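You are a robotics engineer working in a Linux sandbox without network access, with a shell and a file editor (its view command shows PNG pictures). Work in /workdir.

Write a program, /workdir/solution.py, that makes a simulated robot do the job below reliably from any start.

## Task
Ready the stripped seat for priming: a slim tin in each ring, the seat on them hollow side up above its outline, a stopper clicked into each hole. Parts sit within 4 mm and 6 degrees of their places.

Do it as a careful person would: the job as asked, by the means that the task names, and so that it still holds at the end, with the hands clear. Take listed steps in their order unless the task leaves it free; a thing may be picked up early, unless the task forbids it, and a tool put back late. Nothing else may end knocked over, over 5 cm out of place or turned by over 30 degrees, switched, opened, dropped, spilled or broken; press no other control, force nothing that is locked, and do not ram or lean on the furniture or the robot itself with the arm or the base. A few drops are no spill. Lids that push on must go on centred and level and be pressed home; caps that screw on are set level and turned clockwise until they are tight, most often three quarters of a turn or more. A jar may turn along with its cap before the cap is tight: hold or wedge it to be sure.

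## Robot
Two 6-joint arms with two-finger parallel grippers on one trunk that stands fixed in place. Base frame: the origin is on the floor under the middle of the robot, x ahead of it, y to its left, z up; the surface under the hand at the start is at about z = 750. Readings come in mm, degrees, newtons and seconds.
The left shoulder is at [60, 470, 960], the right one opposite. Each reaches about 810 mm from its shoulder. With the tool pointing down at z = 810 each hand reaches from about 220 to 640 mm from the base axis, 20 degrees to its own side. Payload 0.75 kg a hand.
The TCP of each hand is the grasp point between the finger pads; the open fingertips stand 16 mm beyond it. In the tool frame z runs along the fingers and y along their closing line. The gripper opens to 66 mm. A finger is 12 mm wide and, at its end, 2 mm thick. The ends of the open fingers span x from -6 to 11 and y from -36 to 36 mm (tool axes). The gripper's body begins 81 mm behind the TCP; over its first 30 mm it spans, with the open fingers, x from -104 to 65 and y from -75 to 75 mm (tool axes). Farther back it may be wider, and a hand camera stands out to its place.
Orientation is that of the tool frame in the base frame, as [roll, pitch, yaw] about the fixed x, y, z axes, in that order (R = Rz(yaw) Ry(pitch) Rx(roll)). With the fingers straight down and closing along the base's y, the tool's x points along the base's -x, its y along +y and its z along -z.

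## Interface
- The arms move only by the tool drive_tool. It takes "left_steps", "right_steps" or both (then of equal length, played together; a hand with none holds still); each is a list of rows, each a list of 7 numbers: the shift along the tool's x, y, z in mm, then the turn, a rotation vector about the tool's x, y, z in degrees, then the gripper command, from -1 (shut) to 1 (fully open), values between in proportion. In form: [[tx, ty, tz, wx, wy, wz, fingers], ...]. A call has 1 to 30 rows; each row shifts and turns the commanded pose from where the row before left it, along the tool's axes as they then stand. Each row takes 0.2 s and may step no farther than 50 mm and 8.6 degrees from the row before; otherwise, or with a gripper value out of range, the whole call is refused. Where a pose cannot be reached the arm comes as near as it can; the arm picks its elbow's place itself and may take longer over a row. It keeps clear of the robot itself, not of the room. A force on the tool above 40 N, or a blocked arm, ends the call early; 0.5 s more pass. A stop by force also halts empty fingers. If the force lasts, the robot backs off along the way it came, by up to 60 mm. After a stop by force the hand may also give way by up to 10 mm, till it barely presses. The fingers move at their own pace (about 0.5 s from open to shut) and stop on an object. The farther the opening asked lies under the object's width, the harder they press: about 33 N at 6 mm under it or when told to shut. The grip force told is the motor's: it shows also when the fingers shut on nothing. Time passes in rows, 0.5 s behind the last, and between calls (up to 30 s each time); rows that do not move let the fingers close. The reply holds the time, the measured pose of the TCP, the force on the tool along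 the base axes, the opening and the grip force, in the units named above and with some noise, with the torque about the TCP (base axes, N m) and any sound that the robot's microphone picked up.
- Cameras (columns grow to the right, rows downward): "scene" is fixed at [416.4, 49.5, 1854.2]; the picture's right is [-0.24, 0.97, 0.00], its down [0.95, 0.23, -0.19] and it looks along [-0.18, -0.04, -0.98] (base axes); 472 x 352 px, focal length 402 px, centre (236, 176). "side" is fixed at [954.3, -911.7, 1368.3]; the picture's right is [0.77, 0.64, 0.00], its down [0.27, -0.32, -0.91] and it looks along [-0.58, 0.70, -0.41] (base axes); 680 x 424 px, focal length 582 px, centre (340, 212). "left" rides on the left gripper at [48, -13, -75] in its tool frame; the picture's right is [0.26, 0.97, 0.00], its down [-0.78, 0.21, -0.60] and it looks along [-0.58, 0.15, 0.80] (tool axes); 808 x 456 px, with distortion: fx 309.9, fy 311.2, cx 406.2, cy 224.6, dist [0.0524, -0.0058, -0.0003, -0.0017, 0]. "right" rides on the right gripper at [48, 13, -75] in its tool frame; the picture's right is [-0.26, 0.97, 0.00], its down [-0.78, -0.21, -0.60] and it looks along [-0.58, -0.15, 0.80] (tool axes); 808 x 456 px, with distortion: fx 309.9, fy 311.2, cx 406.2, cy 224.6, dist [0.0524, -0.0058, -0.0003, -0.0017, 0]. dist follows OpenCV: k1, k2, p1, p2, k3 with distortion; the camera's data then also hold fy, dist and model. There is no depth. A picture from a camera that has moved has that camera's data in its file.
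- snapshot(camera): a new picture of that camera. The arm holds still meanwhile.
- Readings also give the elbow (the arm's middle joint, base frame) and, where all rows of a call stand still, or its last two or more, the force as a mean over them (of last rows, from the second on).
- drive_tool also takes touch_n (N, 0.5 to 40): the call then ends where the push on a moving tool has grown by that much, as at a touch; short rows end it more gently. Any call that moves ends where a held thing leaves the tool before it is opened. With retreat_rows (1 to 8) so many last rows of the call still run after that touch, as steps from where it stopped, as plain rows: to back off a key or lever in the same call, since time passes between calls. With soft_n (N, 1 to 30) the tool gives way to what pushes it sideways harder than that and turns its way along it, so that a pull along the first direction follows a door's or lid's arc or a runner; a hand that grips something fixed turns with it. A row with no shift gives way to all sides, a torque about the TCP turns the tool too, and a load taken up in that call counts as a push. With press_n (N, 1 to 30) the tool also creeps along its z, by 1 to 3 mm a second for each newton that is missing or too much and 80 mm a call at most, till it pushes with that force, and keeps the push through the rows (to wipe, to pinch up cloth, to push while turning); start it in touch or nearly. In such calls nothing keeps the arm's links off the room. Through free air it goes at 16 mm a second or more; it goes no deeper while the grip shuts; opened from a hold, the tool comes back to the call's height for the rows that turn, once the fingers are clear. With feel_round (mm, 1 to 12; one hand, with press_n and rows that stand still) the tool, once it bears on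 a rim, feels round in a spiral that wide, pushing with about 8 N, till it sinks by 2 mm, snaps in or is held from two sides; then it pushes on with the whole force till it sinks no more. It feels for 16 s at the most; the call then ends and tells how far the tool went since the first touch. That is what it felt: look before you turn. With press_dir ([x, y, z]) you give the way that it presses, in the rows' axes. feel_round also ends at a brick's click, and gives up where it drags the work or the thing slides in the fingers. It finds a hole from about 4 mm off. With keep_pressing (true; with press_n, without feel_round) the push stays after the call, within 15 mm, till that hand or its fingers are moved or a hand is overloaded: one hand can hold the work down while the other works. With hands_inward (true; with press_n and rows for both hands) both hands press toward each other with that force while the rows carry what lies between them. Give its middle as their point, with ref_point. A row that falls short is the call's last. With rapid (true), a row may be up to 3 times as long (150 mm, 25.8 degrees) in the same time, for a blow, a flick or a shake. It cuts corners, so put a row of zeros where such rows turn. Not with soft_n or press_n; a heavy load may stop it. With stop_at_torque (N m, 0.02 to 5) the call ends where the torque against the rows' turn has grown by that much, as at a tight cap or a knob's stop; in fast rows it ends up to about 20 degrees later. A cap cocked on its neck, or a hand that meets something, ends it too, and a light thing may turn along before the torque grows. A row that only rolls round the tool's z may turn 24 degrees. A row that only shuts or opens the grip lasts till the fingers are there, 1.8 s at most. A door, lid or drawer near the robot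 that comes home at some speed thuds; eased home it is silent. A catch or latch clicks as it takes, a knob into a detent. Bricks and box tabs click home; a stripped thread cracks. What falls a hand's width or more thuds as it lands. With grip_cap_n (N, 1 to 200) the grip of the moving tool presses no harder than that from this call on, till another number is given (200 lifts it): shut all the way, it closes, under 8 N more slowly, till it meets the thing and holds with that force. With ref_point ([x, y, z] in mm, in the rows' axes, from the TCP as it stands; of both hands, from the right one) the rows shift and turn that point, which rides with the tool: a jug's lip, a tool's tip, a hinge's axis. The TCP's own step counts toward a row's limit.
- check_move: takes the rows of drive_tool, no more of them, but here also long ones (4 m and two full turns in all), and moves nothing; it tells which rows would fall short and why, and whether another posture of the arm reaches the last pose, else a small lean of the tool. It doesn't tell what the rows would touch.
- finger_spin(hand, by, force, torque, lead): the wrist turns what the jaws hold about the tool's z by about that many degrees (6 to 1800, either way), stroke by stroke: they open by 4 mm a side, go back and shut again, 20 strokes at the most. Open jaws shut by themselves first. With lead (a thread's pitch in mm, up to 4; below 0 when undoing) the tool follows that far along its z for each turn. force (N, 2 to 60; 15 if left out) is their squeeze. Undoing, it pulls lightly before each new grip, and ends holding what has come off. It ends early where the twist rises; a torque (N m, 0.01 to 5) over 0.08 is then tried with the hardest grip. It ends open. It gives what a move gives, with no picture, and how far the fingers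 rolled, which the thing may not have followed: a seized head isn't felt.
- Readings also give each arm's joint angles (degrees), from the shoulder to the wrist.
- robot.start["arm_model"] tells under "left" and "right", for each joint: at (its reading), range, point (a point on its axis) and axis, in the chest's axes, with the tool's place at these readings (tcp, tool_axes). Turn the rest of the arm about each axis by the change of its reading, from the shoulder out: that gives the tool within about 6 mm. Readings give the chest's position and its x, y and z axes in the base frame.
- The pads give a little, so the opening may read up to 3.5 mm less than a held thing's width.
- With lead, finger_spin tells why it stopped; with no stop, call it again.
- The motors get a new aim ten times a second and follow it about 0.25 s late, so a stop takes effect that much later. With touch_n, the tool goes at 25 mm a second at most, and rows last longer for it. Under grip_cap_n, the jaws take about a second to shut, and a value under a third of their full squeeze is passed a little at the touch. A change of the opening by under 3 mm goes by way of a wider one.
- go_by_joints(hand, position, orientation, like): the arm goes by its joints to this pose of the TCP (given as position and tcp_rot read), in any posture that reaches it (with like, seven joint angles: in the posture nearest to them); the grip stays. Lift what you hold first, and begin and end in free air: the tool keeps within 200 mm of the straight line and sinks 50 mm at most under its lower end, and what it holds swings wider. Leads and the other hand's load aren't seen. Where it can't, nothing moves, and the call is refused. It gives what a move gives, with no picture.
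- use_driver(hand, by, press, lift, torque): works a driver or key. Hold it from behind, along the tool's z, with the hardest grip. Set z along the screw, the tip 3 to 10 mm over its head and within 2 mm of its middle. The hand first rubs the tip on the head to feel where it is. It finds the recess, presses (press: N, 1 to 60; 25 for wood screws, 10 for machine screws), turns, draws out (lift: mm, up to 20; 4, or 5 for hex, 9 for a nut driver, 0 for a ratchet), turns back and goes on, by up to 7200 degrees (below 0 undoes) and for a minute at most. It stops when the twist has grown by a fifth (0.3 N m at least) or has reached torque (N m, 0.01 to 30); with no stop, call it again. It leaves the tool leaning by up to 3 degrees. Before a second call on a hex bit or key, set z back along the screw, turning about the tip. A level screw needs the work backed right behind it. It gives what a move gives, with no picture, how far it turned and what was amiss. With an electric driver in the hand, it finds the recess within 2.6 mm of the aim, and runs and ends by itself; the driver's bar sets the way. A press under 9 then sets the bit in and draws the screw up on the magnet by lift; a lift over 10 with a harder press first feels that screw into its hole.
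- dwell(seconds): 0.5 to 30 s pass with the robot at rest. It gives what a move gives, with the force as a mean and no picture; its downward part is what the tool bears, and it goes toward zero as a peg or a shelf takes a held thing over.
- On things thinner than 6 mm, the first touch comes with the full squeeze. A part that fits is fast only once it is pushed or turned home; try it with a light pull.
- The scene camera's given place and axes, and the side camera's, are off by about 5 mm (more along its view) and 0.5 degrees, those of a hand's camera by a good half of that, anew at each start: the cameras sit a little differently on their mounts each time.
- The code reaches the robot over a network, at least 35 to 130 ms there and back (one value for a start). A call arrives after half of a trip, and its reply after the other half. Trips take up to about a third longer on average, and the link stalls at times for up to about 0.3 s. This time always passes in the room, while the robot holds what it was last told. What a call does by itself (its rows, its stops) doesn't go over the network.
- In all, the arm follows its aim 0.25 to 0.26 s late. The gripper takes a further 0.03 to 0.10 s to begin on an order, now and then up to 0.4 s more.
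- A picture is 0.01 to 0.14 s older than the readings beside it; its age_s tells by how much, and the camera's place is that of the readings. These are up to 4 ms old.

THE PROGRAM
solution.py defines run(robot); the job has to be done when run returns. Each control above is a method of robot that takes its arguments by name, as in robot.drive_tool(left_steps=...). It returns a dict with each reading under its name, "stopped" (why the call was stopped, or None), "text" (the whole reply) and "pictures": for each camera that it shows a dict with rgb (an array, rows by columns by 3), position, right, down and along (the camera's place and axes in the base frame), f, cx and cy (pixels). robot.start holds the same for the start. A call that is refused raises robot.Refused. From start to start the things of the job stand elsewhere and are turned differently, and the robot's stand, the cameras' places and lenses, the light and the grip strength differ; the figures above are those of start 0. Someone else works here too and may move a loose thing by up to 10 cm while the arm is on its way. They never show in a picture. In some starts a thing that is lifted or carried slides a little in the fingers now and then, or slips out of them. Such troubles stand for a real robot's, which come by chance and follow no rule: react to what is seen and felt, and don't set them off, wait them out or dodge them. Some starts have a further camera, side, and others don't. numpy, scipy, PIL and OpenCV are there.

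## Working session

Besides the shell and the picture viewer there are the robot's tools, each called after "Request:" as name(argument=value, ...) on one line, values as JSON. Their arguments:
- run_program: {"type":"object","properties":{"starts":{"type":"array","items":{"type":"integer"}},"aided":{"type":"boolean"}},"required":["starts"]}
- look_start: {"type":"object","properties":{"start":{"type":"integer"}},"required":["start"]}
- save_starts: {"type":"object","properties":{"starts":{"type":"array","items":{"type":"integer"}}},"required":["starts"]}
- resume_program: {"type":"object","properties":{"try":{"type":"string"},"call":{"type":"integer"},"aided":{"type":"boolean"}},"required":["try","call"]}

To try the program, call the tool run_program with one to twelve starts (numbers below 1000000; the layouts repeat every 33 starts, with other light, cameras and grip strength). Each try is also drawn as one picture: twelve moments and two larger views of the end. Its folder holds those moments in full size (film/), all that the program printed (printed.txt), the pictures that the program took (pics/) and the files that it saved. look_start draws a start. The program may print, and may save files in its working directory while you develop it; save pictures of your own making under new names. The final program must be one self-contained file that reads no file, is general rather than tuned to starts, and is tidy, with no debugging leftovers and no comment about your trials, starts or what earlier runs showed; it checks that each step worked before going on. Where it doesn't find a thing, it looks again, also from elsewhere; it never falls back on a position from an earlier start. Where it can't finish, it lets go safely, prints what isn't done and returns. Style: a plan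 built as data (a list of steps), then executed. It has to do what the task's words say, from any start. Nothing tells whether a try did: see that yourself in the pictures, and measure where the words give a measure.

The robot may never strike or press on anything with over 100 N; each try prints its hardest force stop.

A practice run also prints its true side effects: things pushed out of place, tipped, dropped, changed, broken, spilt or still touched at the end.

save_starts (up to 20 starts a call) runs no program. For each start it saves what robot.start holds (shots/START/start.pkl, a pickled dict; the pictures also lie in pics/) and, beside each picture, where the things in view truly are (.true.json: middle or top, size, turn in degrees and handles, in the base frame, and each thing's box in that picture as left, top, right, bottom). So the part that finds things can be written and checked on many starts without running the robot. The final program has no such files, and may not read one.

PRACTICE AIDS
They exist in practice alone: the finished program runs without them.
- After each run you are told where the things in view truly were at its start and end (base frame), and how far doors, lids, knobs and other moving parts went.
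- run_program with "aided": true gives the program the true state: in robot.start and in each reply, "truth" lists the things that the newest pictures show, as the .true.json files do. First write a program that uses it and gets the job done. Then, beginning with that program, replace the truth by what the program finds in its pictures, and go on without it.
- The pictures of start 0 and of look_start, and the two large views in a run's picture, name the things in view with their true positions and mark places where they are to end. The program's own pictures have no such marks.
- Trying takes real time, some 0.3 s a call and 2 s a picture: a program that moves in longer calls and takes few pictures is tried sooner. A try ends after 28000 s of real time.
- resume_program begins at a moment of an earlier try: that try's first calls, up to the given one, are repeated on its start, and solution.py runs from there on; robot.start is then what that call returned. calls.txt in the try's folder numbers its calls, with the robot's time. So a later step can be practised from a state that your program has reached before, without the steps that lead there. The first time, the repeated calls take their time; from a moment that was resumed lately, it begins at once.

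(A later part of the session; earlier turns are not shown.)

```bash
cd /workdir; cat src/e_room.py src/f_sight.py src/dev.py build.sh nt.sh
```

```text
# ---------------------------------------------------------------- the room, for keeping clear of things

def balls(radius, xs, ys, zs):
    return np.array([[x, y, z, radius] for x in xs for y in ys for z in zs], float)


def moved(T, some):
    return np.column_stack([apply(T, some[:, :3]), some[:, 3]])


def finger_balls(opening):
    rows = []
    for z in (14.5, 8, 1, -7, -16, -26, -37, -49, -62):
        low, high = np.interp(z, [-62, -37, 15.5], [-28, -20, -1]), np.interp(z, [-49, -26, 15.5], [28, 17, 8.2])
        thick = np.interp(z, [-49, -26, 15.5], [27, 20, 2])
        rows += [[x, side * (opening / 2 + y), z, 1.0] for side in (1, -1) for y in (1, thick - 1)
                 for x in np.linspace(low + 1, high - 1, 3)]
    return np.array(rows)


def hand_balls(side):
    """The rail, the camera, the housing opposite it, and the wrist."""
    return np.vstack([balls(15, (-14, 14), np.linspace(-62, 62, 7), [-93]),
                      balls(15, (30, 51), [-13 * side], [-84]),
                      balls(20, (-60, -87), (-9, 9), (-112, -135)),
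                      balls(40, [0], [0], (-130, -165, -200))])


def box_distance(points, low, high):
    out = np.maximum(np.subtract(low, points), np.subtract(points, high))
    return np.linalg.norm(np.maximum(out, 0), axis=1) + np.minimum(out.max(1), 0)


def slab_distance(across, z, low, high):
    up = np.maximum(low - z, z - high)
    return np.hypot(np.maximum(across, 0), np.maximum(up, 0)) + np.minimum(np.maximum(across, up), 0)


class Thing:
    """A tin, a stopper or the seat. T has its origin under the middle of the upright thing."""

    SIZES = {"tin": (TIN_RADIUS, TIN_HEIGHT), "stopper": (STOPPER_RADIUS, STOPPER_HEIGHT), "seat": (0.0, SEAT_HEIGHT)}

    def __init__(self, kind, T):
        self.kind, self.T, self.share = kind, T, 1.0
        self.radius, self.height = self.SIZES[kind]

    @property
    def foot(self):
        return self.T[:3, 3]

    @property
    def middle(self):
        return apply(self.T, [0, 0, self.height / 2])

    @property
    def tilt(self):
        return angle(self.T[:3, 2], Z)

    def at(self, T):
        return Thing(self.kind, T)

    def distance(self, points):
        p = apply(inv(self.T), points)
        if self.kind != "seat":
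            return slab_distance(np.hypot(p[:, 0], p[:, 1]) - self.radius, p[:, 2], 0, self.height)
        out = saddle_distance(p)
        wall = slab_distance(abs(out + SEAT_WALL / 2) - SEAT_WALL / 2, p[:, 2], 0, self.height)
        return np.minimum(wall, slab_distance(out, p[:, 2], 0, SEAT_FLOOR))

    def hull(self):
        """Points whose convex hull is the thing."""
        if self.kind == "seat":
            return apply(self.T, np.vstack([saddle(0, z, 40)[0] for z in (0, self.height)]))
        return apply(self.T, drum(self.radius, 0, self.height))

    def balls(self):
        if self.kind == "seat":
            return moved(self.T, np.column_stack([np.vstack([saddle(-8, 8, 50)[0], saddle(-35, 8, 20)[0]]), [8] * 70]))
        edge = self.radius / 3
        rings = [circle([0, 0, z], self.radius - edge, 8, "any").points for z in np.linspace(edge, self.height - edge, 4)]
        return moved(self.T, np.column_stack([np.vstack(rings), [edge] * 32]))


class Room:
    """What stands around: the board, the robot's own table, the tools behind the board, and loose things."""

    def __init__(self, base, things=()):
        self.base, self.things = base, list(things)
        self.boxes = [([-3000, -3000, -100], [3000, 3000, BENCH]),
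                      ([*-BOARD_HALF, -100], [*BOARD_HALF, 0]),
                      ([*(RACK[1, :2] - RACK_HALF), -100], [*(RACK[1, :2] + RACK_HALF), RACK[1, 2]]),
                      ([128, -3000, -100], [3000, 3000, 42]),
                      ([235, -3000, -100], [3000, 3000, 260])]
        self.own = [([-400, -640, 780], [198, 640, 843]), ([-250, -60, 843], [-60, 60, 2000]),
                    ([-100, 385, 843], [145, 555, 940]), ([-100, -555, 843], [145, -385, 940])]

    def but(self, without=(), extra=()):
        return Room(self.base, [t for t in self.things if t not in without] + list(extra))

    def levels(self):
        """The heights that things may rest at, from the top down."""
        return [t.foot[2] + SEAT_FLOOR for t in self.things if t.kind == "seat"] + [RACK[1, 2], 0.0, BENCH]

    def ground(self, point):
        """Height of the seat's floor, the rack, the board or the bench under a point."""
        for seat in (t for t in self.things if t.kind == "seat" and point[2] > t.foot[2]):
            if saddle_distance(apply(inv(seat.T), [point]))[0] < 0:
                return seat.foot[2] + SEAT_FLOOR
        if (abs(point[:2] - RACK[1, :2]) < RACK_HALF).all():
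            return RACK[1, 2]
        return 0.0 if (abs(point[:2]) < BOARD_HALF + 1).all() else BENCH

    def clearance(self, some, skip=(), floor=True):
        """How near the balls come to anything."""
        if len(some) == 0:
            return np.inf
        points = some[:, :3]
        own = apply(inv(self.base), points)
        near = [box_distance(points, *box) for box in self.boxes[0 if floor else 2:]]
        near += [box_distance(own, *box) for box in self.own]
        near += [t.distance(points) for t in self.things if t not in skip]
        near += [slab_distance(abs(np.hypot(*(points - ring)[:, :2].T) - RING_RADIUS) - 2, points[:, 2], -100, RING_HEIGHT)
                 for ring in RINGS]
        return float((np.min(near, 0) - some[:, 3]).min())


def arm_balls(arm, q, T=None):
    """Balls round an arm's hand, forearm and upper arm, without the fingers."""
    points = apply(arm.base, arm.chain.forward(q + arm.errors[6:12])[2])
    links = np.vstack([np.linspace(points[4], points[2], 7)[1:], np.linspace(points[2], points[1], 7)[1:3]])
    hand = moved(arm.place(q) if T is None else T, hand_balls(arm.side))
    return np.vstack([hand, np.column_stack([links, [42] * len(links)])])


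def bulk(arm, q=None, opening=None):
    """Balls round a whole arm with its fingers and what they hold."""
    q = arm.q if q is None else q
    T = arm.place(q)
    fingers = finger_balls(max(arm.opening, 33 * (arm.grip + 1)) if opening is None else opening)
    return np.vstack([arm_balls(arm, q, T), moved(T, fingers)] + ([moved(T, arm.held.balls())] if arm.held else []))


def apart(a, b):
    return float((cdist(a[:, :3], b[:, :3]) - a[:, 3:] - b[:, 3]).min())


# ---------------------------------------------------------------- finding things in pictures

EDGES = {"tin": tin_edges, "stopper": stopper_edges, "seat": seat_edges}
WORK_AREA = np.array([[-160.0, -700.0], [190.0, 560.0]])


def flat_matches(picture, edges, z, low, high, yaws, count=4, cell=3.0):
    """The poses, between the corners low and high at the height z, where a flat model best meets edges."""
    pad = int(np.linalg.norm(edges.points[:, :2], axis=1).max() / cell) + 2
    grid, uv, shown = picture.level_grid(np.subtract(low, pad * cell), np.add(high, pad * cell), z, cell)
    slopes = np.array([np.gradient(gain * cv2.GaussianBlur(picture.channel(name, uv), (0, 0), 0.7))
                       for name, gain in GAINS])
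    merits = []
    for a in np.arange(12) * np.pi / 12:
        merit = np.minimum(np.linalg.norm(slopes[:, 0] * np.cos(a) + slopes[:, 1] * np.sin(a), axis=0) / 0.05, 1)
        merits.append((cv2.GaussianBlur(merit, (0, 0), 1) - cv2.GaussianBlur(merit, (0, 0), 6)) * shown)
    rows, columns = np.array(shown.shape) - 2 * pad
    found = []
    for R in (about(Z, yaw) for yaw in yaws):
        across, cells = edges.across @ R.T, np.rint(edges.points @ R.T / cell).astype(int) + pad
        ways = np.rint(np.arctan2(across[:, 1], across[:, 0]) * 12 / np.pi).astype(int) % 12
        score = sum(merits[way][i:i + rows, j:j + columns] for way, (i, j, _) in zip(ways, cells))
        for _ in range(2):
            i, j = np.unravel_index(score.argmax(), score.shape)
            found.append((score[i, j], pose(grid[i + pad, j + pad], R)))
            score[max(i - 15, 0):i + 15, max(j - 15, 0):j + 15] = -np.inf
    return [T for _, T in sorted(found, key=lambda match: -match[0])[:count]]


def find_board(picture):
    """The board's pose in the base frame, from a fixed camera; None if it doesn't show."""
    best = 0, None
    for T in flat_matches(picture, BOARD, BENCH_IN_BASE - BENCH, (250, -250), (750, 400), range(-15, 16, 3), 6):
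        fit = Fit([(picture, lambda eye: BOARD, lambda x: inv(picture.T) @ nudged(T, x), None)], spread([4, 4, 6], [0.4, 0.4, 1.5]))
        if fit.found[0] > max(best[0], 100) and fit.share[0] > 0.35:
            best = fit.found[0], nudged(T, fit.x)
    return best[1]


def fit_thing(picture, thing, prior, covers=()):
    """The thing moved to where the picture shows it; its share tells how many of its edges were met."""
    centre = thing.height / 2 * Z
    start = thing.T @ pose(centre)
    fit = Fit([(picture, EDGES[thing.kind], lambda x: inv(picture.T) @ nudged(start, x) @ pose(-centre),
                picture.hidden | picture.silhouette(covers, 2))], prior)
    fitted = thing.at(nudged(start, fit.x) @ pose(-centre))
    fitted.share = fit.found[0] / (fit.found[0] / max(fit.share[0], 1e-6) + 6)
    return fitted


def fit_held(picture, mount, held, opening, doubt):
    """The held tin or stopper, in the tool's frame, moved to where the hand's camera shows it."""
    centre, fits = pose(held.height / 2 * Z), []
    for tilt in (0, -doubt, doubt):
        start = nudged(held.T @ centre, np.radians([0, 0, 0, 0, 2.5 * tilt, 0]))

        def model(eye):
            edges = EDGES[held.kind](eye)
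            return edges[~behind_a_finger(apply(start @ inv(centre), edges.points), mount[:3, 3], opening)]

        fit = Fit([(picture, model, lambda x: inv(mount) @ nudged(start, x) @ inv(centre), 0 * picture.hidden)],
                  spread([doubt, 0.4, doubt], [1, 2 * doubt, 1]))
        fits.append(held.at(nudged(start, fit.x) @ inv(centre)))
        fits[-1].share = fit.share[0] * (fit.found[0] > 20) - 0.02 * (tilt != 0)
    return max(fits, key=lambda thing: thing.share)


def find_seat(picture, z, low, high, covers=()):
    """The seat, hollow side up with its underside at the height z; None if it doesn't show."""
    rim = Edges(*saddle(-2, 0, 120), "any")
    seats = [fit_thing(picture, Thing("seat", shifted(T, -12 * Z)), spread([4, 4, 2], [1, 1, 3]), covers)
             for T in flat_matches(picture, rim, z + 12, low, high, range(0, 360, 4))]
    seat = max(seats, key=lambda seat: seat.share)
    return seat if seat.share > 0.4 else None


def colour_spots(picture, kind, z, low, high):
    """Places at the height z where the colour of a tin's label or of a stopper stands out."""
    channel, cell, width, least = {"tin": ("green", 4.0, 130, 0.035), "stopper": ("orange", 1.5, 26, 0.12)}[kind]
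    grid, uv, shown = picture.level_grid(low, high, z, cell)
    if not shown.any():
        return []
    colour = picture.channel(channel, uv)
    colour[~shown] = np.median(colour[shown])
    colour = cv2.GaussianBlur(colour, (0, 0), 2.0)
    disc = cv2.getStructuringElement(cv2.MORPH_ELLIPSE, (int(width / cell) | 1,) * 2)
    excess = colour - np.maximum(cv2.morphologyEx(colour, cv2.MORPH_OPEN, disc), np.median(colour[shown]))
    spots = []
    while excess.max() > least and len(spots) < 8:
        peak = np.unravel_index(excess.argmax(), excess.shape)
        near = np.linalg.norm(grid - grid[peak], axis=2) < 0.45 * width + 8
        spots.append(np.average(grid[near], axis=0, weights=np.maximum(excess[near] - excess[peak] / 2, 0)))
        excess[near] = 0
    return spots


def identify(picture, kind, spot, room, covers):
    """The tin or stopper that shows in the direction of spot, standing or lying, as it fits best."""
    radius, height = Thing.SIZES[kind]
    sight = unit(spot - picture.T[:3, 3])
    depth = 1.0 + norm(spot - picture.T[:3, 3]) / 150

    def resting(rise):
        """The thing's middle if that is so high above the ground."""
        for level in room.levels():
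            middle = spot + sight * (level + rise - spot[2]) / sight[2] + (kind == "tin") * 12 * unit(sight * [1, 1, 0])
            if room.ground(middle) >= level - 1:
                break
        return middle

    wide = radius / 3 + 1
    standing = Thing(kind, pose(resting(height / 2) - height / 2 * Z))
    tilt = 5.0 if kind == "tin" else 1.5
    best = fit_thing(picture, standing, spread([wide, wide, depth], [tilt, tilt, 0.1]), covers)
    best.share += 0.05
    for heading in range(0, 360, 45) if best.share < 0.85 else ():
        lying = Thing(kind, along(resting(radius), about(Z, heading) @ X) @ pose(-height / 2 * Z))
        best = max(best, fit_thing(picture, lying, spread([wide, wide, depth], [3, 3, 14]), covers), key=lambda t: t.share)
    return best


def find_things(picture, kind, room, low=WORK_AREA[0], high=WORK_AREA[1], level=0.0):
    """The tins or stoppers that a picture shows between the corners low and high, the clearest first."""
    found = []
    for spot in colour_spots(picture, kind, level + Thing.SIZES[kind][1] / 2.5, low, high):
        thing = identify(picture, kind, spot, room, [])
        found.append(thing)
    kept = []
    for thing in sorted(found, key=lambda thing: -thing.share):
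        if thing.share > 0.4 and all(norm(thing.middle - other.middle) > 1.6 * thing.radius for other in kept):
            kept.append(thing)
    return kept


def agreed(seen):
    """One thing for each place where several pictures show one, those with the most support first."""
    groups = []
    for thing in sorted(seen, key=lambda thing: -thing.share):
        group = next((g for g in groups if norm(thing.middle - g[0].middle) < 12 + 1.2 * thing.radius), None)
        if group:
            group.append(thing)
        else:
            groups.append([thing])
    support = [sum(thing.share ** 2 for thing in group) for group in groups]
    return [groups[k][0] for k in np.argsort(support)[::-1] if support[k] > 0.45]

# ---- development only: logging
import pickle, time, sys, traceback
LOG=[];NOTES=[];RB=[]
np.set_printoptions(precision=1,suppress=True,linewidth=200)
def dg(d): return np.r_[d[:3],np.degrees(d[3:])]
def dev(*w):
    NOTES.append(f'[{RB[0].n if RB else 0}] '+' '.join(f'{x:.2f}' if isinstance(x,float) else str(x) for x in w))
class Logged:
    def __init__(s,robot):
        s.r=robot; s.start=robot.start; s.Refused=robot.Refused; s.last={k:v for k,v in robot.start.items() if k!='pictures'}; s.tag=''; s.n=0
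        LOG.append(('start',None,s.last,None)); s.truth=robot.start.get('truth');RB[:]=[s];s.job=None
    def __getattr__(s,name):
        def f(**kw):
            try:r=getattr(s.r,name)(**kw)
            except s.Refused as e:LOG.append(('refused',kw,{'text':str(e),'n':s.n},None));raise
            s.n+=1;fr=sys._getframe(1);st=[]
            while fr and fr.f_code.co_name!='run':st.append(fr.f_code.co_name);fr=fr.f_back
            tag='/'.join(x for x in st[::-1] if x not in('call','snap','drive','follow','<lambda>','wrapped','<genexpr>','line','run_','<module>'))
            if r.get('truth'): s.truth=r['truth']
            if name=='snapshot':
                c=dict(r['pictures'][kw['camera']]); c['rgb']=cv2.imencode('.png',c['rgb'])[1];k={}
                if s.job and s.job.room:
                    k={'things':[(t.kind,t.T.copy()) for t in s.job.room.things],'arms':[{q:copy.copy(v) for q,v in vars(a).items() if q not in('body','chain','held')}|{'held':a.held and (a.held.kind,a.held.T.copy())} for a in s.job.arms],'scene':s.job.scene}
                LOG.append(('snap',kw['camera'],{**s.last,'truth':r.get('truth'),'tag':tag,'n':s.n,**k},c))
            else:
                s.last={k:v for k,v in r.items() if k!='pictures'}
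                LOG.append((name,kw,{**s.last,'tag':tag,'n':s.n},None))
                if r.get('stopped') or r.get('heard'):dev(tag,'STOP',r.get('stopped'),'HEARD',r.get('heard'))
            return r
        return f
def save(): pickle.dump(LOG+[('extra',None,NOTES,None)],open('log.pkl','wb'));open('notes.txt','w').write('\n'.join(NOTES)+'\n')
def true_of(kind,p):
    T=RB[0].truth
    if not T:return ''
    b=np.array([t for t in LOG[0][2]['truth'] if t['name']=='spraying board'][0]['centre']);T=[t for t in T if t['name']=={'tin':'slim tin','stopper':'masking stopper','seat':'stripped seat'}[kind]]
    if not T:return 'unseen'
    t=min(T,key=lambda t:norm(np.array(t['centre'])-b-p));return f"err {p-np.array(t['centre'])+b} tilt {t['tilt']}"+(f" yaw {t['yaw']+90}" if kind=='seat' else '')
def show(t): return f"{t.kind} {t.middle} tilt {t.tilt:.0f} {'yaw %.1f'%yaw_of(t.T) if t.kind=='seat' else ''} | {true_of(t.kind,t.middle)}"
def after(cls,name,note):
    old=getattr(cls,name)
    def wrapped(*a,**k):
        r=old(*a,**k);dev(name,*note(r,*a));return r
    setattr(cls,name,wrapped)
after(Job,'inspect',lambda r,j,a,t:(a.name,show(t)))
after(Job,'look_at_seat',lambda r,j,a,*_:(a.name,show(j.seat),r.fit and (r.fit.found,(100*r.fit.share).round())))
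after(Job,'measure_seat',lambda r,j:(show(j.seat),))
after(Job,'check_hold',lambda r,j,a,p:(a.name,a.held.middle,'axis',a.held.T[:3,2]*100,'w',a.opening,show(a.held.at(a.tool@a.held.T))))
_run,_Job,_print=run,Job,print
def Job(robot):
    RB[0].job=_Job(robot);return RB[0].job
def print(*w): dev('PRINT',*w);_print(*w)
def stepped(st):
    def wrapped(job):
        dev('==',st.aim,'clock',float(job.body.readings['clock']));st.action(job)
        if st.action is find_the_parts:[dev('  ',show(t)) for t in job.room.things]
    return st._replace(action=wrapped)
PLAN[:]=[stepped(st) for st in PLAN]
def run(robot):
    try:_run(Logged(robot))
    except Exception:dev(traceback.format_exc());raise
    finally:save()
#!/bin/bash
# build.sh [extra.py] : library + logging (+ extra) -> solution.py ; lib.py is the importable library
cd /workdir; cat src/[a-z]_*.py > lib.py; cat lib.py src/dev.py $1 > solution.py
#!/bin/bash
# nt.sh RUN n0 n1 : compact notes
awk -v a=${2:-0} -v b=${3:-99999} '{n=$1;gsub(/[][]/,"",n); if(n+0>=a&&n+0<=b)print}' runs/$1/notes.txt | sed 's/(array(/(/; s/), array(/ /; s/  */ /g; s/\[ /[/g; s/look_at_seat/LS/; s/check_hold/CH/; s/ seat / /; s/tilt 0 //g; s/stopper/st/g' | cut -c1-170
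```

```bash
cd /workdir; cat src/g_plans.py
```

```text
# ---------------------------------------------------------------- choosing postures and ways

PAD = np.array([3.0, 0.0, 7.0])      # the middle of the fingertips' pads, in the tool's frame
TIPS = np.array([[8.2, 0.0, 15.5], [-1.0, 0.0, 15.5]])
SEAT_PLACE = pose(OUTLINE + TIN_HEIGHT * Z)
CARRY_HEIGHT = TIN_HEIGHT + 24
PINCH_OPENING = 22.0
SEAT_SHARE, HOLD_DOWN = 3.0, 10.0      # newtons that each hand bears of the seat, and that one presses it down with


def tight(clearance, least, ample):
    return np.inf if clearance < least else (max(ample - clearance, 0) / (ample - least)) ** 2


def awkward(arm, T, room, opening, skip=(), other=None):
    """The cost of having the tool at T: strain of the posture and nearness to things."""
    q = arm.joints(T)
    cost = arm.strain(q)
    if cost < np.inf:
        cost += tight(room.clearance(moved(T, finger_balls(opening)), skip, floor=False), 1.5, 9)
    if cost < np.inf:
        links = arm_balls(arm, q, T)
        cost += tight(room.clearance(links), 5, 22) + (0 if other is None else tight(apart(links, other), 18, 50))
    return cost


def total(costs):
    """Sums lazily, giving up at the first cost that is infinite."""
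    whole = 0.0
    for cost in costs:
        whole += cost
        if whole == np.inf:
            break
    return whole


def cheapest(options, more):
    """The best of the options (cost, item) when more(item) is added to each cost."""
    best = np.inf, None
    for cost, item in sorted(options, key=lambda option: option[0]):
        if cost < best[0]:
            best = min(best, (cost + more(item), item), key=lambda option: option[0])
    return best


def backed(T, distance):
    return T @ pose([0, 0, -distance])


def ways_out(arm, q):
    """Postures that a way to or from q may lead through: higher, backed off, or drawn toward the shoulder."""
    T = arm.place(q)
    home = -about(Z, arm.heading(T[:3, 3])) @ X
    found = [(0, q)]
    for up, back, inward in ((45, 0, 0), (20, 70, 0), (100, 0, 0), (50, 130, 0), (60, 0, 120), (170, 0, 0), (140, 0, 200), (240, 0, 0)):
        options = [(0.1 * k, arm.joints(shifted(backed(T, back), up * Z + (inward + d) * home)))
                   for k, d in enumerate((0, 25, 50, 90, 140, -40, -90))]
        cost, via = cheapest(options, arm.strain)
        found += [(up + back + inward / 2, via)] * (cost < np.inf)
    return found


def route(arm, goal, room, other):
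    """A path of joint readings to the goal that keeps the arm and its load clear of things and of the other arm."""
    def clearance(q):
        some = bulk(arm, q)
        return min(room.clearance(some), apart(some, other) - 12)

    def free(a, b, margin):
        """Near the way's ends less than the margin will do."""
        return all(clearance(q) > min(margin, *(c - 3 + margin * norm(arm.place(q)[:3, 3] - p) / 120 for p, c in ends))
                   for q in arm.sweep(a, b, 15, 4))

    start = arm.q
    ends = [(arm.place(q)[:3, 3], clearance(q)) for q in (start, goal)]
    if free(start, goal, 30):
        return arm.sweep(start, goal)
    for margin in (30, 16, 6):
        firsts, lasts = ([way for way in ways_out(arm, q) if free(q, way[1], margin)] for q in (start, goal))
        for (_, a), (_, b) in sorted(itertools.product(firsts, lasts), key=lambda pair: pair[0][0] + pair[1][0]):
            if free(a, b, margin):
                return arm.sweep(start, a) + arm.sweep(a, b) + arm.sweep(b, goal)
    return None


def sideways(arm, T):
    """A small cost for a hand that is not turned the way its arm reaches."""
    ahead = about(Z, arm.heading(T[:3, 3])) @ X
    return angle(cross(T[:3, 1], Z), ahead) / 150


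def plan_view(arm, target, distance, room, lean=0, yaw=0):
    """The cost and a pose for a free view of the target, leaning and turned from the arm's way about as asked."""
    options = []
    for more_yaw, its_lean in ((a, b) for a in range(-90, 91, 15) for b in (-12, 0, 12, 24, 36, 48)):
        R = tool_down(arm.heading(target) + more_yaw, its_lean)
        T = pose(target - R @ (distance * unit([-0.22, 0, 1]) + arm.mount[:3, 3]), R)
        options.append((arm.strain(arm.joints(T)) + abs(more_yaw - yaw) / 120 + abs(its_lean - lean) / 30, T))

    def hindrance(T):
        sight = np.linspace(target, apply(T, arm.mount[:3, 3]), 16)
        hiding = sum(t.distance(sight).min() < 12 and t.distance(sight[:1])[0] > 12 for t in room.things if t.kind != "stopper")
        return awkward(arm, T, room, 66) + tight(room.clearance(moved(T, finger_balls(66))), 12, 30) + 4 * hiding

    return cheapest(options, hindrance)


# -- tins and stoppers

APPROACH = {"tin": 75.0, "stopper": 45.0}
LEANS = [way * lean for lean in (12, 24, 34, 41, 46, 50, 62, 76, 90, 104, 118, 130) for way in (1, -1)] + [0]


def opening_for(thing):
    return 66.0 if thing.kind == "tin" else 28.0


def upright_at(foot):
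    return [pose(foot, about(Z, spin)) for spin in range(0, 360, 15)]


def centred(thing, T):
    """The pose in the tool's frame that a tin or stopper near the pose T takes when the fingers shut on it."""
    axis = T[:3, 2]
    middle = apply(T, thing.height / 2 * Z) * [1, 0, 1]
    return pose(middle, turn(cross(axis, unit(axis * [1, 0, 1]))) @ T[:3, :3]) @ pose(-thing.height / 2 * Z)


def grasps(thing, lean):
    """Tool poses that hold a tin or stopper across its axis, with the fingers leaning so far from that axis."""
    up, floor = thing.T[2, :3], thing.hull()[:, 2].min()
    tips = np.vstack([TIPS + side * (opening_for(thing) / 2 + 2) * Y for side in (1, -1)])
    level = np.degrees(np.arctan2(up[1], up[0]))
    for spin in range(0, 360, 15) if thing.tilt < 45 else level + np.array([0, 11, -11, 180, 191, 169]):
        R = tool_down(spin, lean)
        height = 64.0 if thing.kind == "tin" else 8.5 - ((TIPS - PAD) @ R.T)[:, 2].min()
        G = thing.T @ pose(height * Z - R @ PAD, R)
        if G[2, 2] < -0.58:
            yield shifted(G, max(floor + 1.5 - apply(G, tips)[:, 2].min(), 0) * Z)


def station_cost(arm, T, thing, room, other=None):
    """The cost of taking up or setting down a thing with the tool at T; the room is without that thing."""
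    opening, lifted = opening_for(thing), shifted(T, 40 * Z)
    return total(awkward(arm, P, room, opening, other=other) / 2 for P in (T, backed(T, APPROACH[thing.kind]), lifted))


def posture_costs(arm, poses):
    return [(arm.strain(arm.joints(T)) + sideways(arm, T) + 4 * abs(T[2, 1]), T) for T in poses]


def plan_setting(arm, held, goals, room):
    """The cost and the tool's pose for setting down the held thing in one of the goal poses."""
    poses = [T for T in (goal @ inv(held.T) for goal in goals) if T[2, 2] < -0.55]
    return cheapest(posture_costs(arm, poses), lambda T: station_cost(arm, T, held, room))


def setting(goals):
    """The use of a thing that is to be set down in one of the goal poses."""
    return lambda arm, held, room: plan_setting(arm, held, goals, room)[0]


def plan_taking(arms, things, room, use):
    """The cost, and the arm, thing and tool pose, for taking up one of the things; use(arm, held, room) is the cost after that."""
    options = []
    for arm, thing, lean in ((arm, thing, lean) for arm in arms for thing in things for lean in LEANS):
        rest = room.but([thing])
        cost, G = cheapest(posture_costs(arm, grasps(thing, lean)), lambda T: station_cost(arm, T, thing, rest))
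        options.append((cost + abs(lean) / 80 + 0.4 * (lean < 0), (arm, thing, G)))
    return cheapest(options, lambda way: use(way[0], way[1].at(inv(way[2]) @ way[1].T), room.but([way[1]])))


def free_spots(room, thing, near, apart_from_seat):
    """A few flat places with room for the thing, as close to the point near as may be."""
    others, spots = room.but([thing]).things, []
    for spot in (np.array([x, y, 0.0]) for x in range(-90, 91, 15) for y in range(-500, 0, 15)):
        heights = {room.ground(spot + (thing.radius + 14) * way) for way in (X, -X, Y, -Y)}
        if len(heights) == 1 and max(heights) <= 0 and saddle_distance(spot[None] - OUTLINE)[0] > apart_from_seat:
            spot[2] = max(heights)
            gaps = [t.distance(spot[None] + 10 * Z)[0] - 25 * (t.kind == "tin") for t in others]
            gaps += [norm(spot - ring) - RING_RADIUS + 10 for ring in RINGS]
            spots.append((3 * tight(min(gaps) - thing.radius, 22, 50) + norm(spot - near) / 100, spot))
    chosen = []
    for cost, spot in sorted(spots, key=lambda option: option[0]):
        chosen += [spot] * (cost < np.inf and len(chosen) < 3 and all(norm(spot - other) > 50 for other in chosen))
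    return chosen


def presses(arm, hole, room):
    """Poses of the shut fingertips on the seat's floor that keep it from tipping under a push at the hole."""
    options = []
    x = -15 * np.sign(hole[0]) * (abs(hole[0]) > 30)
    for y, lean, yaw in ((y, lean, yaw) for y in (-150, -110, -70, -30) for lean in (0, 16, 30, 42, 50) for yaw in range(-60, 61, 20)):
        point = np.array([x, y, TIN_HEIGHT + SEAT_FLOOR])
        R = tool_down(arm.heading(point) + yaw, lean)
        T = pose(point - min(TIPS @ R.T, key=lambda tip: tip[2]), R)
        cost = total(awkward(arm, P, room, 0) / 2 for P in (shifted(T, 8 * Z), hover(T)))
        if cost < np.inf:
            options.append((cost + lean / 80 + abs(yaw) / 150, (T, bulk(arm, arm.joints(T), 0))))
    return options


def plan_insertion(arm, held, hole, room, holders):
    """The cost and the tool's poses for pushing the held stopper into the hole, and for the other hand on the seat."""
    def holder_for(T):
        ends = np.vstack([arm_balls(arm, arm.joints(P), P) for P in (T, shifted(T, 40 * Z), backed(T, APPROACH["stopper"]))])
        return cheapest(holders, lambda holder: tight(apart(ends, holder[1]), 16, 50))

    def rest(T):
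        cost = station_cost(arm, T, held, room)
        return cost if cost == np.inf else cost + holder_for(T)[0]

    cost, T = cheapest(posture_costs(arm, [goal @ inv(held.T) for goal in upright_at(hole - STEM * Z)]), rest)
    return (cost, T, holder_for(T)[1][0]) if cost < np.inf else (cost, None, None)


# -- the seat

def hover(T, height=25.0, back=35.0):
    return shifted(T, height * Z) @ pose([0, 0, -back])


def pinches(count=48):
    """Ways to pinch the seat's rim: the place on the rim, the lean, and the tool's pose in the seat's frame."""
    for point, tangent, _ in zip(*saddle(-SEAT_WALL / 2, 0, count)):
        for way, lean in ((w, lean) for w in (tangent, -tangent) for lean in (0, 18, 32, 42, 50)):
            R = tool_down(np.degrees(np.arctan2(way[1], way[0])), lean)
            p = point - R @ PAD
            p[2] = SEAT_FLOOR + 1.2 - (TIPS @ R.T)[:, 2].min()
            yield point, lean, pose(p, R)


def seat_at(x, y, yaw):
    """The seat's pose on the board with its weight at x, y."""
    return pose([x, y, 0], about(Z, yaw)) @ pose(-SEAT_WEIGHT_AT)


def yaw_of(T):
    return float(np.degrees(np.arctan2(T[1, 0], T[0, 0])))


def levelled(T):
    """The seat's pose lying flat on the board or on the tins, whichever is nearer."""
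    return pose([*T[:2, 3], TIN_HEIGHT * (T[2, 3] > TIN_HEIGHT / 2)], about(Z, yaw_of(T)))


def cleared(x, y, yaw, room, seat):
    """The seat's pose near x, y, pushed toward the robot and toward the rear until it touches nothing."""
    x = min(x, x + 117 - seat.at(seat_at(x, y, yaw)).hull()[:, 0].max())
    things = [t.hull() for t in room.things if t is not seat and t.kind == "tin"]
    while things and saddle_distance(apply(inv(seat_at(x, y, yaw)), np.vstack(things))).min() < 14:
        y += 3
    return seat_at(x, y, yaw)


def pinch_costs(arm, room, seat, S, lift, some):
    """Those of the pinches (cost, place, pose) that serve with the seat at S and lifted from there, with their costs."""
    low, high = (room.but([seat], [seat.at(T)]) for T in (S, shifted(S, lift * Z)))
    kept = []
    for cost, point, G in some:
        checks = [(shifted(S @ G, lift * Z), high), (S @ G, low), (hover(S @ G), low)]
        cost += total(awkward(arm, T, r, PINCH_OPENING, r.things[-1:]) for T, r in checks)
        kept += [(cost, point, G)] * (cost < np.inf)
    return kept


def pair_up(arms, options, stops):
    """The cost and the best two pinches that have the seat's weight between them and keep the hands apart."""
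    pairs = []
    for (cost_a, a, A), (cost_b, b, B) in ((a, b) for a in options[0] for b in options[1]):
        off = norm(cross(unit(b - a), SEAT_WEIGHT_AT - a))
        if off < 22 and norm(b - a) > 160:
            pairs.append((cost_a + cost_b + (off / 10) ** 2, (A, B)))

    def crowding(pair):
        ends = [[S @ G for G in pair] for S in stops]
        ends += [[hover(T) for T in end] for end in ends]
        return total(tight(apart(*(arm_balls(arm, arm.joints(T), T) for arm, T in zip(arms, end))), 25, 70) for end in ends)

    return cheapest(sorted(pairs, key=lambda pair: pair[0])[:150], crowding)


def plan_carry(arms, room, seat, starts):
    """For each pose that the seat may start from, the cost of carrying it onto the tins, and the pinches."""
    every = [(lean / 60, point, G) for point, lean, G in pinches()]
    at_place = [pinch_costs(arm, room, seat, SEAT_PLACE, CARRY_HEIGHT - TIN_HEIGHT, every) for arm in arms]
    plans = []
    for S in starts:
        options = [pinch_costs(arm, room, seat, S, CARRY_HEIGHT - S[2, 3], some) for arm, some in zip(arms, at_place)]
        plans.append(pair_up(arms, options, [S, SEAT_PLACE]))
    return plans


def plan_pick_up_place(arms, room, seat):
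    """Where on the board the seat should lie for both hands to take it up."""
    starts = [shifted(cleared(x, 90, yaw, room, seat), more * Y)
              for x, yaw in ((-15, -10), (-45, -25), (-25, -45), (-50, -45), (-50, -65), (-50, -85)) for more in (0, 30)]
    costs = [cost + abs(yaw_of(S)) / 60 for S, (cost, _) in zip(starts, plan_carry(arms, room, seat, starts))]
    if min(costs) == np.inf:
        raise Trouble("the hands cannot both reach the seat")
    return starts[int(np.argmin(costs))], min(costs)


def plan_drag(arms, room, seat, goal):
    """A hand, a pinch and the seat's poses for sliding it as far toward the goal as one pinch allows."""
    start, end = apply(seat.T, SEAT_WEIGHT_AT), apply(goal, SEAT_WEIGHT_AT)
    short = (yaw_of(goal) - yaw_of(seat.T) + 180) % 360 - 180
    best = np.inf, None
    for turning in [short] + [short - 360 * np.sign(short)] * (abs(short) > 130):
        count = int(max(2, norm(end - start) / 25, abs(turning) / 10))
        way = [seat.T] + [cleared(*(start + (end - start) * t ** (1 + abs(turning) / 120))[:2], yaw_of(seat.T) + turning * t, room, seat)
                          for t in np.linspace(0, 1, count + 1)[1:-1]] + [goal]
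        rooms = [room.but([seat], [seat.at(S)]) for S in way]
        for arm, (point, lean, G) in ((arm, pinch) for arm in arms for pinch in pinches(24)):
            costs = [awkward(arm, hover(seat.T @ G), room, PINCH_OPENING)]
            for S, r in zip(way, rooms):
                if costs[-1] < np.inf:
                    costs.append(awkward(arm, S @ G, r, PINCH_OPENING, r.things[-1:]))
            costs = [cost for cost in costs if cost < np.inf]
            done = len(costs) - 2
            if done > 0:
                cost = (max(costs) + norm(point - SEAT_WEIGHT_AT) / 60 + lean / 40 + abs(turning) / 100
                        + (done < count) * (5 + 5 * (1 - done / count)))
                best = min(best, (cost, (arm, G, way[1:done + 1])), key=lambda option: option[0])
    if best[1] is None:
        raise Trouble("no hand can slide the seat")
    return best[1]
```

```bash
cd /workdir; cat src/h_job.py
```

```text
# ---------------------------------------------------------------- looking and handling

AT_REST = spread([3, 3, 0.2], [0.15, 0.15, 1.5])     # how unsure a known seat's pose is when it lies flat
ASIDE = np.array([15.0, -365.0, 0.0])       # where things that are in the way go
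MIDWAY = np.array([-75.0, -110.0, 0.0])      # where both hands reach
ASKEW = spread([4, 4, 3], [2, 2, 2])


def in_ring(tin, ring):
    return norm((tin.foot - ring)[:2]) < 4.5 and tin.foot[2] < 3 and tin.tilt < 3.5


class Job:
    """The robot, what it knows of the room, and the moves that the steps are made of."""

    def __init__(self, robot):
        self.body = Body(robot)
        self.arms = self.body.arms
        self.room = self.seat = self.scene = None
        self.known = False      # the parts have been found since anything last went wrong
        self.surveys = 0
        self.set_tins = {}      # number of the ring: its tin
        self.clicked = {}       # number of the hole: its stopper
        self.seat_ready = self.seat_measured = False

    def other(self, arm):
        return self.arms[arm is self.arms[0]]

    def loose(self, kind):
        placed = [*self.set_tins.values(), *self.clicked.values()]
        return [thing for thing in self.room.things if thing.kind == kind and thing not in placed]

    def seat_is(self, T):
        """Notes the seat's pose; stoppers that are in it go along."""
        for stopper in (t for t in self.room.things if t.kind == "stopper" and t.foot[2] > self.seat.foot[2] + 1):
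            if saddle_distance(apply(inv(self.seat.T), [stopper.foot]))[0] < 0:
                stopper.T = T @ inv(self.seat.T) @ stopper.T
        self.seat.T = T

    # -- getting about

    def go(self, arm, q):
        path = route(arm, q, self.room, bulk(self.other(arm)))
        if path is None:
            raise Trouble(f"the {arm.name} arm has no clear way")
        expect(not self.body.follow({arm: path}), f"the {arm.name} arm was stopped on its way")

    def travel(self, arm, T):
        self.go(arm, arm.path([T])[0])

    def park(self, *arms):
        for arm in arms:
            if abs(arm.q - arm.parked).max() > 0.1:
                self.go(arm, arm.parked)

    def slide(self, arm, *goals, **options):
        expect(not arm.line(*goals, **options), f"the {arm.name} hand was stopped")

    # -- looking

    def snap(self, arm):
        """A picture in which the other arm counts as hiding what is behind it."""
        picture, other = arm.snap(), bulk(self.other(arm))
        picture.hidden |= picture.silhouette([box(b[:3] - b[3], b[:3] + b[3]) for b in other if b[3] > 5]
                                             + [apply(self.other(arm).tool, part) for part in finger_bodies(self.other(arm).opening)], 4)
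        return picture

    def covers(self, arm, but=None):
        return [t.hull() for t in self.room.things if t is not but] + ([apply(arm.tool, arm.held.hull())] if arm.held else [])

    def look(self, arm):
        picture = self.snap(arm)
        picture.located = arm.locate(picture, self.covers(arm)) is not None
        return picture

    def look_at_seat(self, arm, unsure=AT_REST):
        """Takes a picture and notes where the seat is, as this arm reckons places."""
        picture, flat = self.snap(arm), levelled(self.seat.T)
        covers = [t.hull() for t in self.room.things if t.kind == "stopper" or t.foot[2] > flat[2, 3] - 50 and t.kind == "tin"]
        covers += [apply(arm.tool, arm.held.hull())] if arm.held else []
        fit = arm.locate(picture, covers, self.seat.at(flat), unsure)
        if fit is not None:
            self.seat_is(nudged(flat, fit.x[6:]))
        else:
            seat = fit_thing(picture, self.seat, ASKEW, covers)
            expect(seat.share > 0.45, "the seat is not where it was")
            self.seat_is(seat.T)
        picture.fit = fit
        return picture

    def view(self, arm, target, distance, **wishes):
        """Takes the hand's camera to where it sees the target."""
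        self.park(self.other(arm))
        _, T = plan_view(arm, np.asarray(target, float), distance, self.room, **wishes)
        expect(T is not None, f"the {arm.name} hand gets no view of its work")
        self.travel(arm, T)

    def overview(self):
        """A picture from the scene camera with the arms out of the way, placed by the board."""
        self.park(*self.arms)
        picture = self.body.snap("scene")
        picture.T = self.scene
        return picture

    def inspect(self, arm, thing):
        """Looks closely at a tin or stopper, and notes how it stands or lies."""
        self.view(arm, thing.middle, 150 + 2.5 * thing.radius, lean=12 * (thing.kind == "tin"))
        picture = self.look(arm)
        around = 35 + 2 * thing.radius
        found = find_things(picture, thing.kind, self.room, thing.middle[:2] - around, thing.middle[:2] + around,
                            self.room.ground(thing.middle))
        found = [t for t in found if norm(t.middle - thing.middle) < 12 + thing.radius]
        expect(found, f"a {thing.kind} is not where it was")
        thing.T = found[0].T

    def check_hold(self, arm, picture):
        """Measures how the tin or stopper sits between the fingers."""
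        in_hand = copy.copy(picture)
        in_hand.T = arm.mount
        for doubt in (1, 3):
            held = fit_thing(in_hand, arm.held, spread([1.5 * doubt, 0.4, 1.5 * doubt], [1, 3 * doubt, 1]))
            if held.share > 0.55:
                break
        expect(held.share > 0.45 and abs(arm.opening + 1.3 - 2 * held.radius) < 3, f"the {held.kind} is not well held")
        arm.held.T = held.T

    # -- tins and stoppers

    def take(self, arms, things, use):
        """Takes up one of the things, in the way that is best for its use. Returns the arm, or None if there is no way."""
        _, way = plan_taking(arms, things, self.room, use)
        if way is None:
            return None
        arm, thing, _ = way
        self.inspect(arm, thing)
        _, way = plan_taking([arm], [thing], self.room, use)
        expect(way, f"the {thing.kind} cannot be taken as it lies")
        grasp, approach = inv(thing.T) @ way[2], APPROACH[thing.kind]
        arm.open_to(opening_for(thing))
        self.travel(arm, backed(way[2], approach))
        seen = fit_thing(self.look(arm), thing, spread([2.5, 2.5, 1.5], [1.5, 1.5, 3 * (thing.tilt > 45) + 0.1]))
        expect(seen.share > 0.45, f"the {thing.kind} is not where it was")
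        thing.T, G = seen.T, seen.T @ grasp
        self.slide(arm, backed(G, 0.7 * approach))
        arm.settle(backed(G, 0.6 * approach), 1.5, tries=3)
        self.slide(arm, G, stride=8)
        arm.settle(G, 1.3, PAD, tries=3)
        arm.open_to(0)
        self.room.things.remove(thing)
        thing.T = centred(thing, inv(arm.tool) @ thing.T)
        arm.held = thing
        self.slide(arm, shifted(G, 40 * Z), stride=10)
        self.check_hold(arm, self.snap(arm))
        return arm

    def release(self, arm):
        """Opens the hand and draws it back. Returns the thing, as it is thought to rest."""
        thing, arm.held = arm.held, None
        thing.T = arm.tool @ thing.T
        self.room.things.append(thing)
        arm.open_to(opening_for(thing))
        arm.line(backed(arm.tool, APPROACH[thing.kind]), stride=10)
        return thing

    def put(self, arm, goals, rim=0.0):
        """Sets the held thing down in one of the goal poses, into a rim of the given height, and lets go."""
        _, T = plan_setting(arm, arm.held, goals, self.room)
        expect(T is not None, f"the {arm.held.kind} cannot be set down as it is held")
        goal = T @ arm.held.T
        self.travel(arm, shifted(T, 35 * Z))
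        self.check_hold(arm, self.look_at_seat(arm) if goal[2, 3] > TIN_HEIGHT else self.look(arm))
        T, foot = goal @ inv(arm.held.T), arm.held.foot
        self.slide(arm, shifted(T, (rim + 9) * Z), stride=10)
        for _ in range(4):
            arm.settle(shifted(T, (rim + 4) * Z), 1.1, foot)
            self.slide(arm, shifted(T, -2.5 * Z), stride=3, free=False)
            if apply(arm.tool, foot)[2] < goal[2, 3] + max(rim / 2, 4):
                break
            self.slide(arm, shifted(T, (rim + 8) * Z), stride=6, free=False)
        thing = self.release(arm)
        thing.T = goal
        return thing

    def move(self, arms, things, goals, rim=0.0):
        """Moves one of the things to one of the goal poses and looks at it there. Returns it, or None if there is no way."""
        arm = self.take(arms, things, setting(goals))
        if arm is None:
            return None
        thing = self.put(arm, goals, rim)
        self.inspect(arm, thing)
        return thing

    def stand_near(self, things, near, apart_from_seat):
        """Stands one of the things on a free spot. Returns it, or None if there is no way."""
        for spot in free_spots(self.room, things[0], near, apart_from_seat) if things else ():
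            thing = self.move(self.arms, things, upright_at(spot))
            if thing:
                return thing
        return None

    def turn_round(self, thing):
        """Lays a lying thing down anew, so that a hand can stand it up. Returns it, or None if there is no way."""
        for spot in free_spots(self.room, thing, ASIDE, 70):
            rest = spot + (thing.middle[2] - thing.hull()[:, 2].min()) * Z
            turned = [pose(rest, about(Z, a)) @ pose(-thing.middle) @ thing.T for a in range(0, 360, 30)]
            goals = [T for T in turned if plan_taking(self.arms[1:], [thing.at(T)], self.room.but([thing]), setting(upright_at(spot)))[0] < 5]
            if goals and self.move(self.arms, [thing], goals):
                return thing
        return None

    # -- the seat

    def pinch(self, arm, grip):
        """Brings the open fingers astride the seat's rim. Returns the seat's pose as this arm reckons places."""
        self.look_at_seat(arm)
        T = self.seat.T @ grip
        self.slide(arm, shifted(T, 22 * Z))
        arm.settle(shifted(T, 20 * Z), 1.3, PAD)
        self.slide(arm, T, stride=5)
        arm.settle(T, 1.1, PAD, tries=4)
        return self.seat.T

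    def shut_on_rim(self, arms):
        self.body.open_to(arms, 0)
        expect(all(1.5 < arm.opening < 7 for arm in arms), "the seat's rim is not between the fingers")

    def leave_seat(self, arms):
        self.body.open_to(arms, PINCH_OPENING)
        for arm in arms:
            arm.line(shifted(arm.tool, 25 * Z), hover(arm.tool), stride=12)

    def carry(self, holds, stops, stride, **options):
        """Leads the seat, held by both hands, through poses."""
        poses = [stops[0]]
        for S in stops[1:]:
            poses += between(poses[-1], S, stride, 4)
        paths = {arm: arm.path([S @ hold for S in poses[1:]]) for arm, hold in holds.items()}
        expect(not self.body.follow(paths, **options), "the seat was stopped or lost on its way")

    def grip_seat(self):
        """Both hands pinch the seat. Returns each hand's pose in the seat's frame."""
        self.measure_seat()
        _, grips = plan_carry(self.arms, self.room, self.seat, [self.seat.T])[0]
        self.seat_ready = grips is not None
        expect(grips, "the hands cannot both reach the seat")
        for arm, grip in zip(self.arms, grips):
            arm.open_to(PINCH_OPENING)
            self.travel(arm, hover(self.seat.T @ grip))
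        seen = {arm: self.pinch(arm, grip) for arm, grip in zip(self.arms, grips)}
        holds = {arm: inv(seen[arm]) @ arm.tool for arm in self.arms}
        self.seat_measured = False
        self.shut_on_rim(self.arms)
        return holds

    def centre_seat(self, holds, height, **options):
        """Corrects both hands until the seat is over its place, so high above the tins."""
        goal = shifted(SEAT_PLACE, height * Z)
        for _ in range(6):
            misses = [(arm.tool - goal @ hold)[:2, 3] for arm, hold in holds.items()]
            if norm(np.mean(misses, 0)) < 0.8 and max(map(norm, misses)) < 3:
                break
            self.carry(holds, [goal, goal], 5, **options)

    def measure_seat(self):
        """Has each hand look at the seat and the board together, and notes the mean."""
        seen = []
        for arm in self.arms[::-1]:
            self.view(arm, self.seat.middle, 300, lean=24)
            self.look_at_seat(arm)
            seen.append(self.seat.T)
        self.seat_is(nudged(seen[0], gap(seen[1], seen[0]) / 2))
        self.seat_measured = True

    def seat_error(self):
        """How far the seat is from its place, in millimetres and degrees."""
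        d = gap(self.seat.T, SEAT_PLACE)
        return norm(d[:3]), np.degrees(norm(d[3:]))

    def hold_seat_down(self, arm, T):
        arm.open_to(0)
        self.travel(arm, hover(T))
        self.look_at_seat(arm)
        self.slide(arm, shifted(T, 8 * Z), stride=12)
        arm.settle(shifted(T, 4 * Z), 1.5, tries=3)
        self.slide(arm, shifted(T, -1.5 * Z), stride=2, free=False, force=-HOLD_DOWN * Z)

    def push_in(self, arm, number, T):
        """Guides the held stopper's stem into its hole and pushes until it snaps. Returns whether it did."""
        spin, self.body.sounds = (T @ arm.held.T)[:3, :3], ""
        for attempt in range(10):
            self.check_hold(arm, self.look_at_seat(arm, AT_REST / 4))
            goal = pose(apply(self.seat.T, HOLES[number] - STEM * Z), spin)
            T, foot = goal @ inv(arm.held.T), arm.held.foot
            above = shifted(T, (STEM + 2.5) * Z)
            if attempt == 0:
                self.slide(arm, shifted(above, 4 * Z), stride=8)
                arm.settle(shifted(above, 2 * Z), 1.2, foot, tries=3)
                continue
            arm.settle(above, 0.7, foot, tries=8)
            before = apply(arm.tool, foot) - goal[:3, 3]
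            self.slide(arm, shifted(T, -Z), stride=2, free=False)
            dev("push", attempt, before, apply(arm.tool, foot) - goal[:3, 3], self.body.sounds)
            for force in (4, 8, 13, 19):
                if "snap" in self.body.sounds or apply(arm.tool, foot)[2] - goal[2, 3] > STEM - 1.7:
                    break
                self.body.follow({arm: arm.path([shifted(T, -Z)])}, -force * Z, free=False)
                dev("  force", force, apply(arm.tool, foot) - goal[:3, 3], self.body.sounds)
            if "snap" in self.body.sounds:
                return True
            self.slide(arm, shifted(above, 2 * Z), stride=4, free=False)
        return False
```

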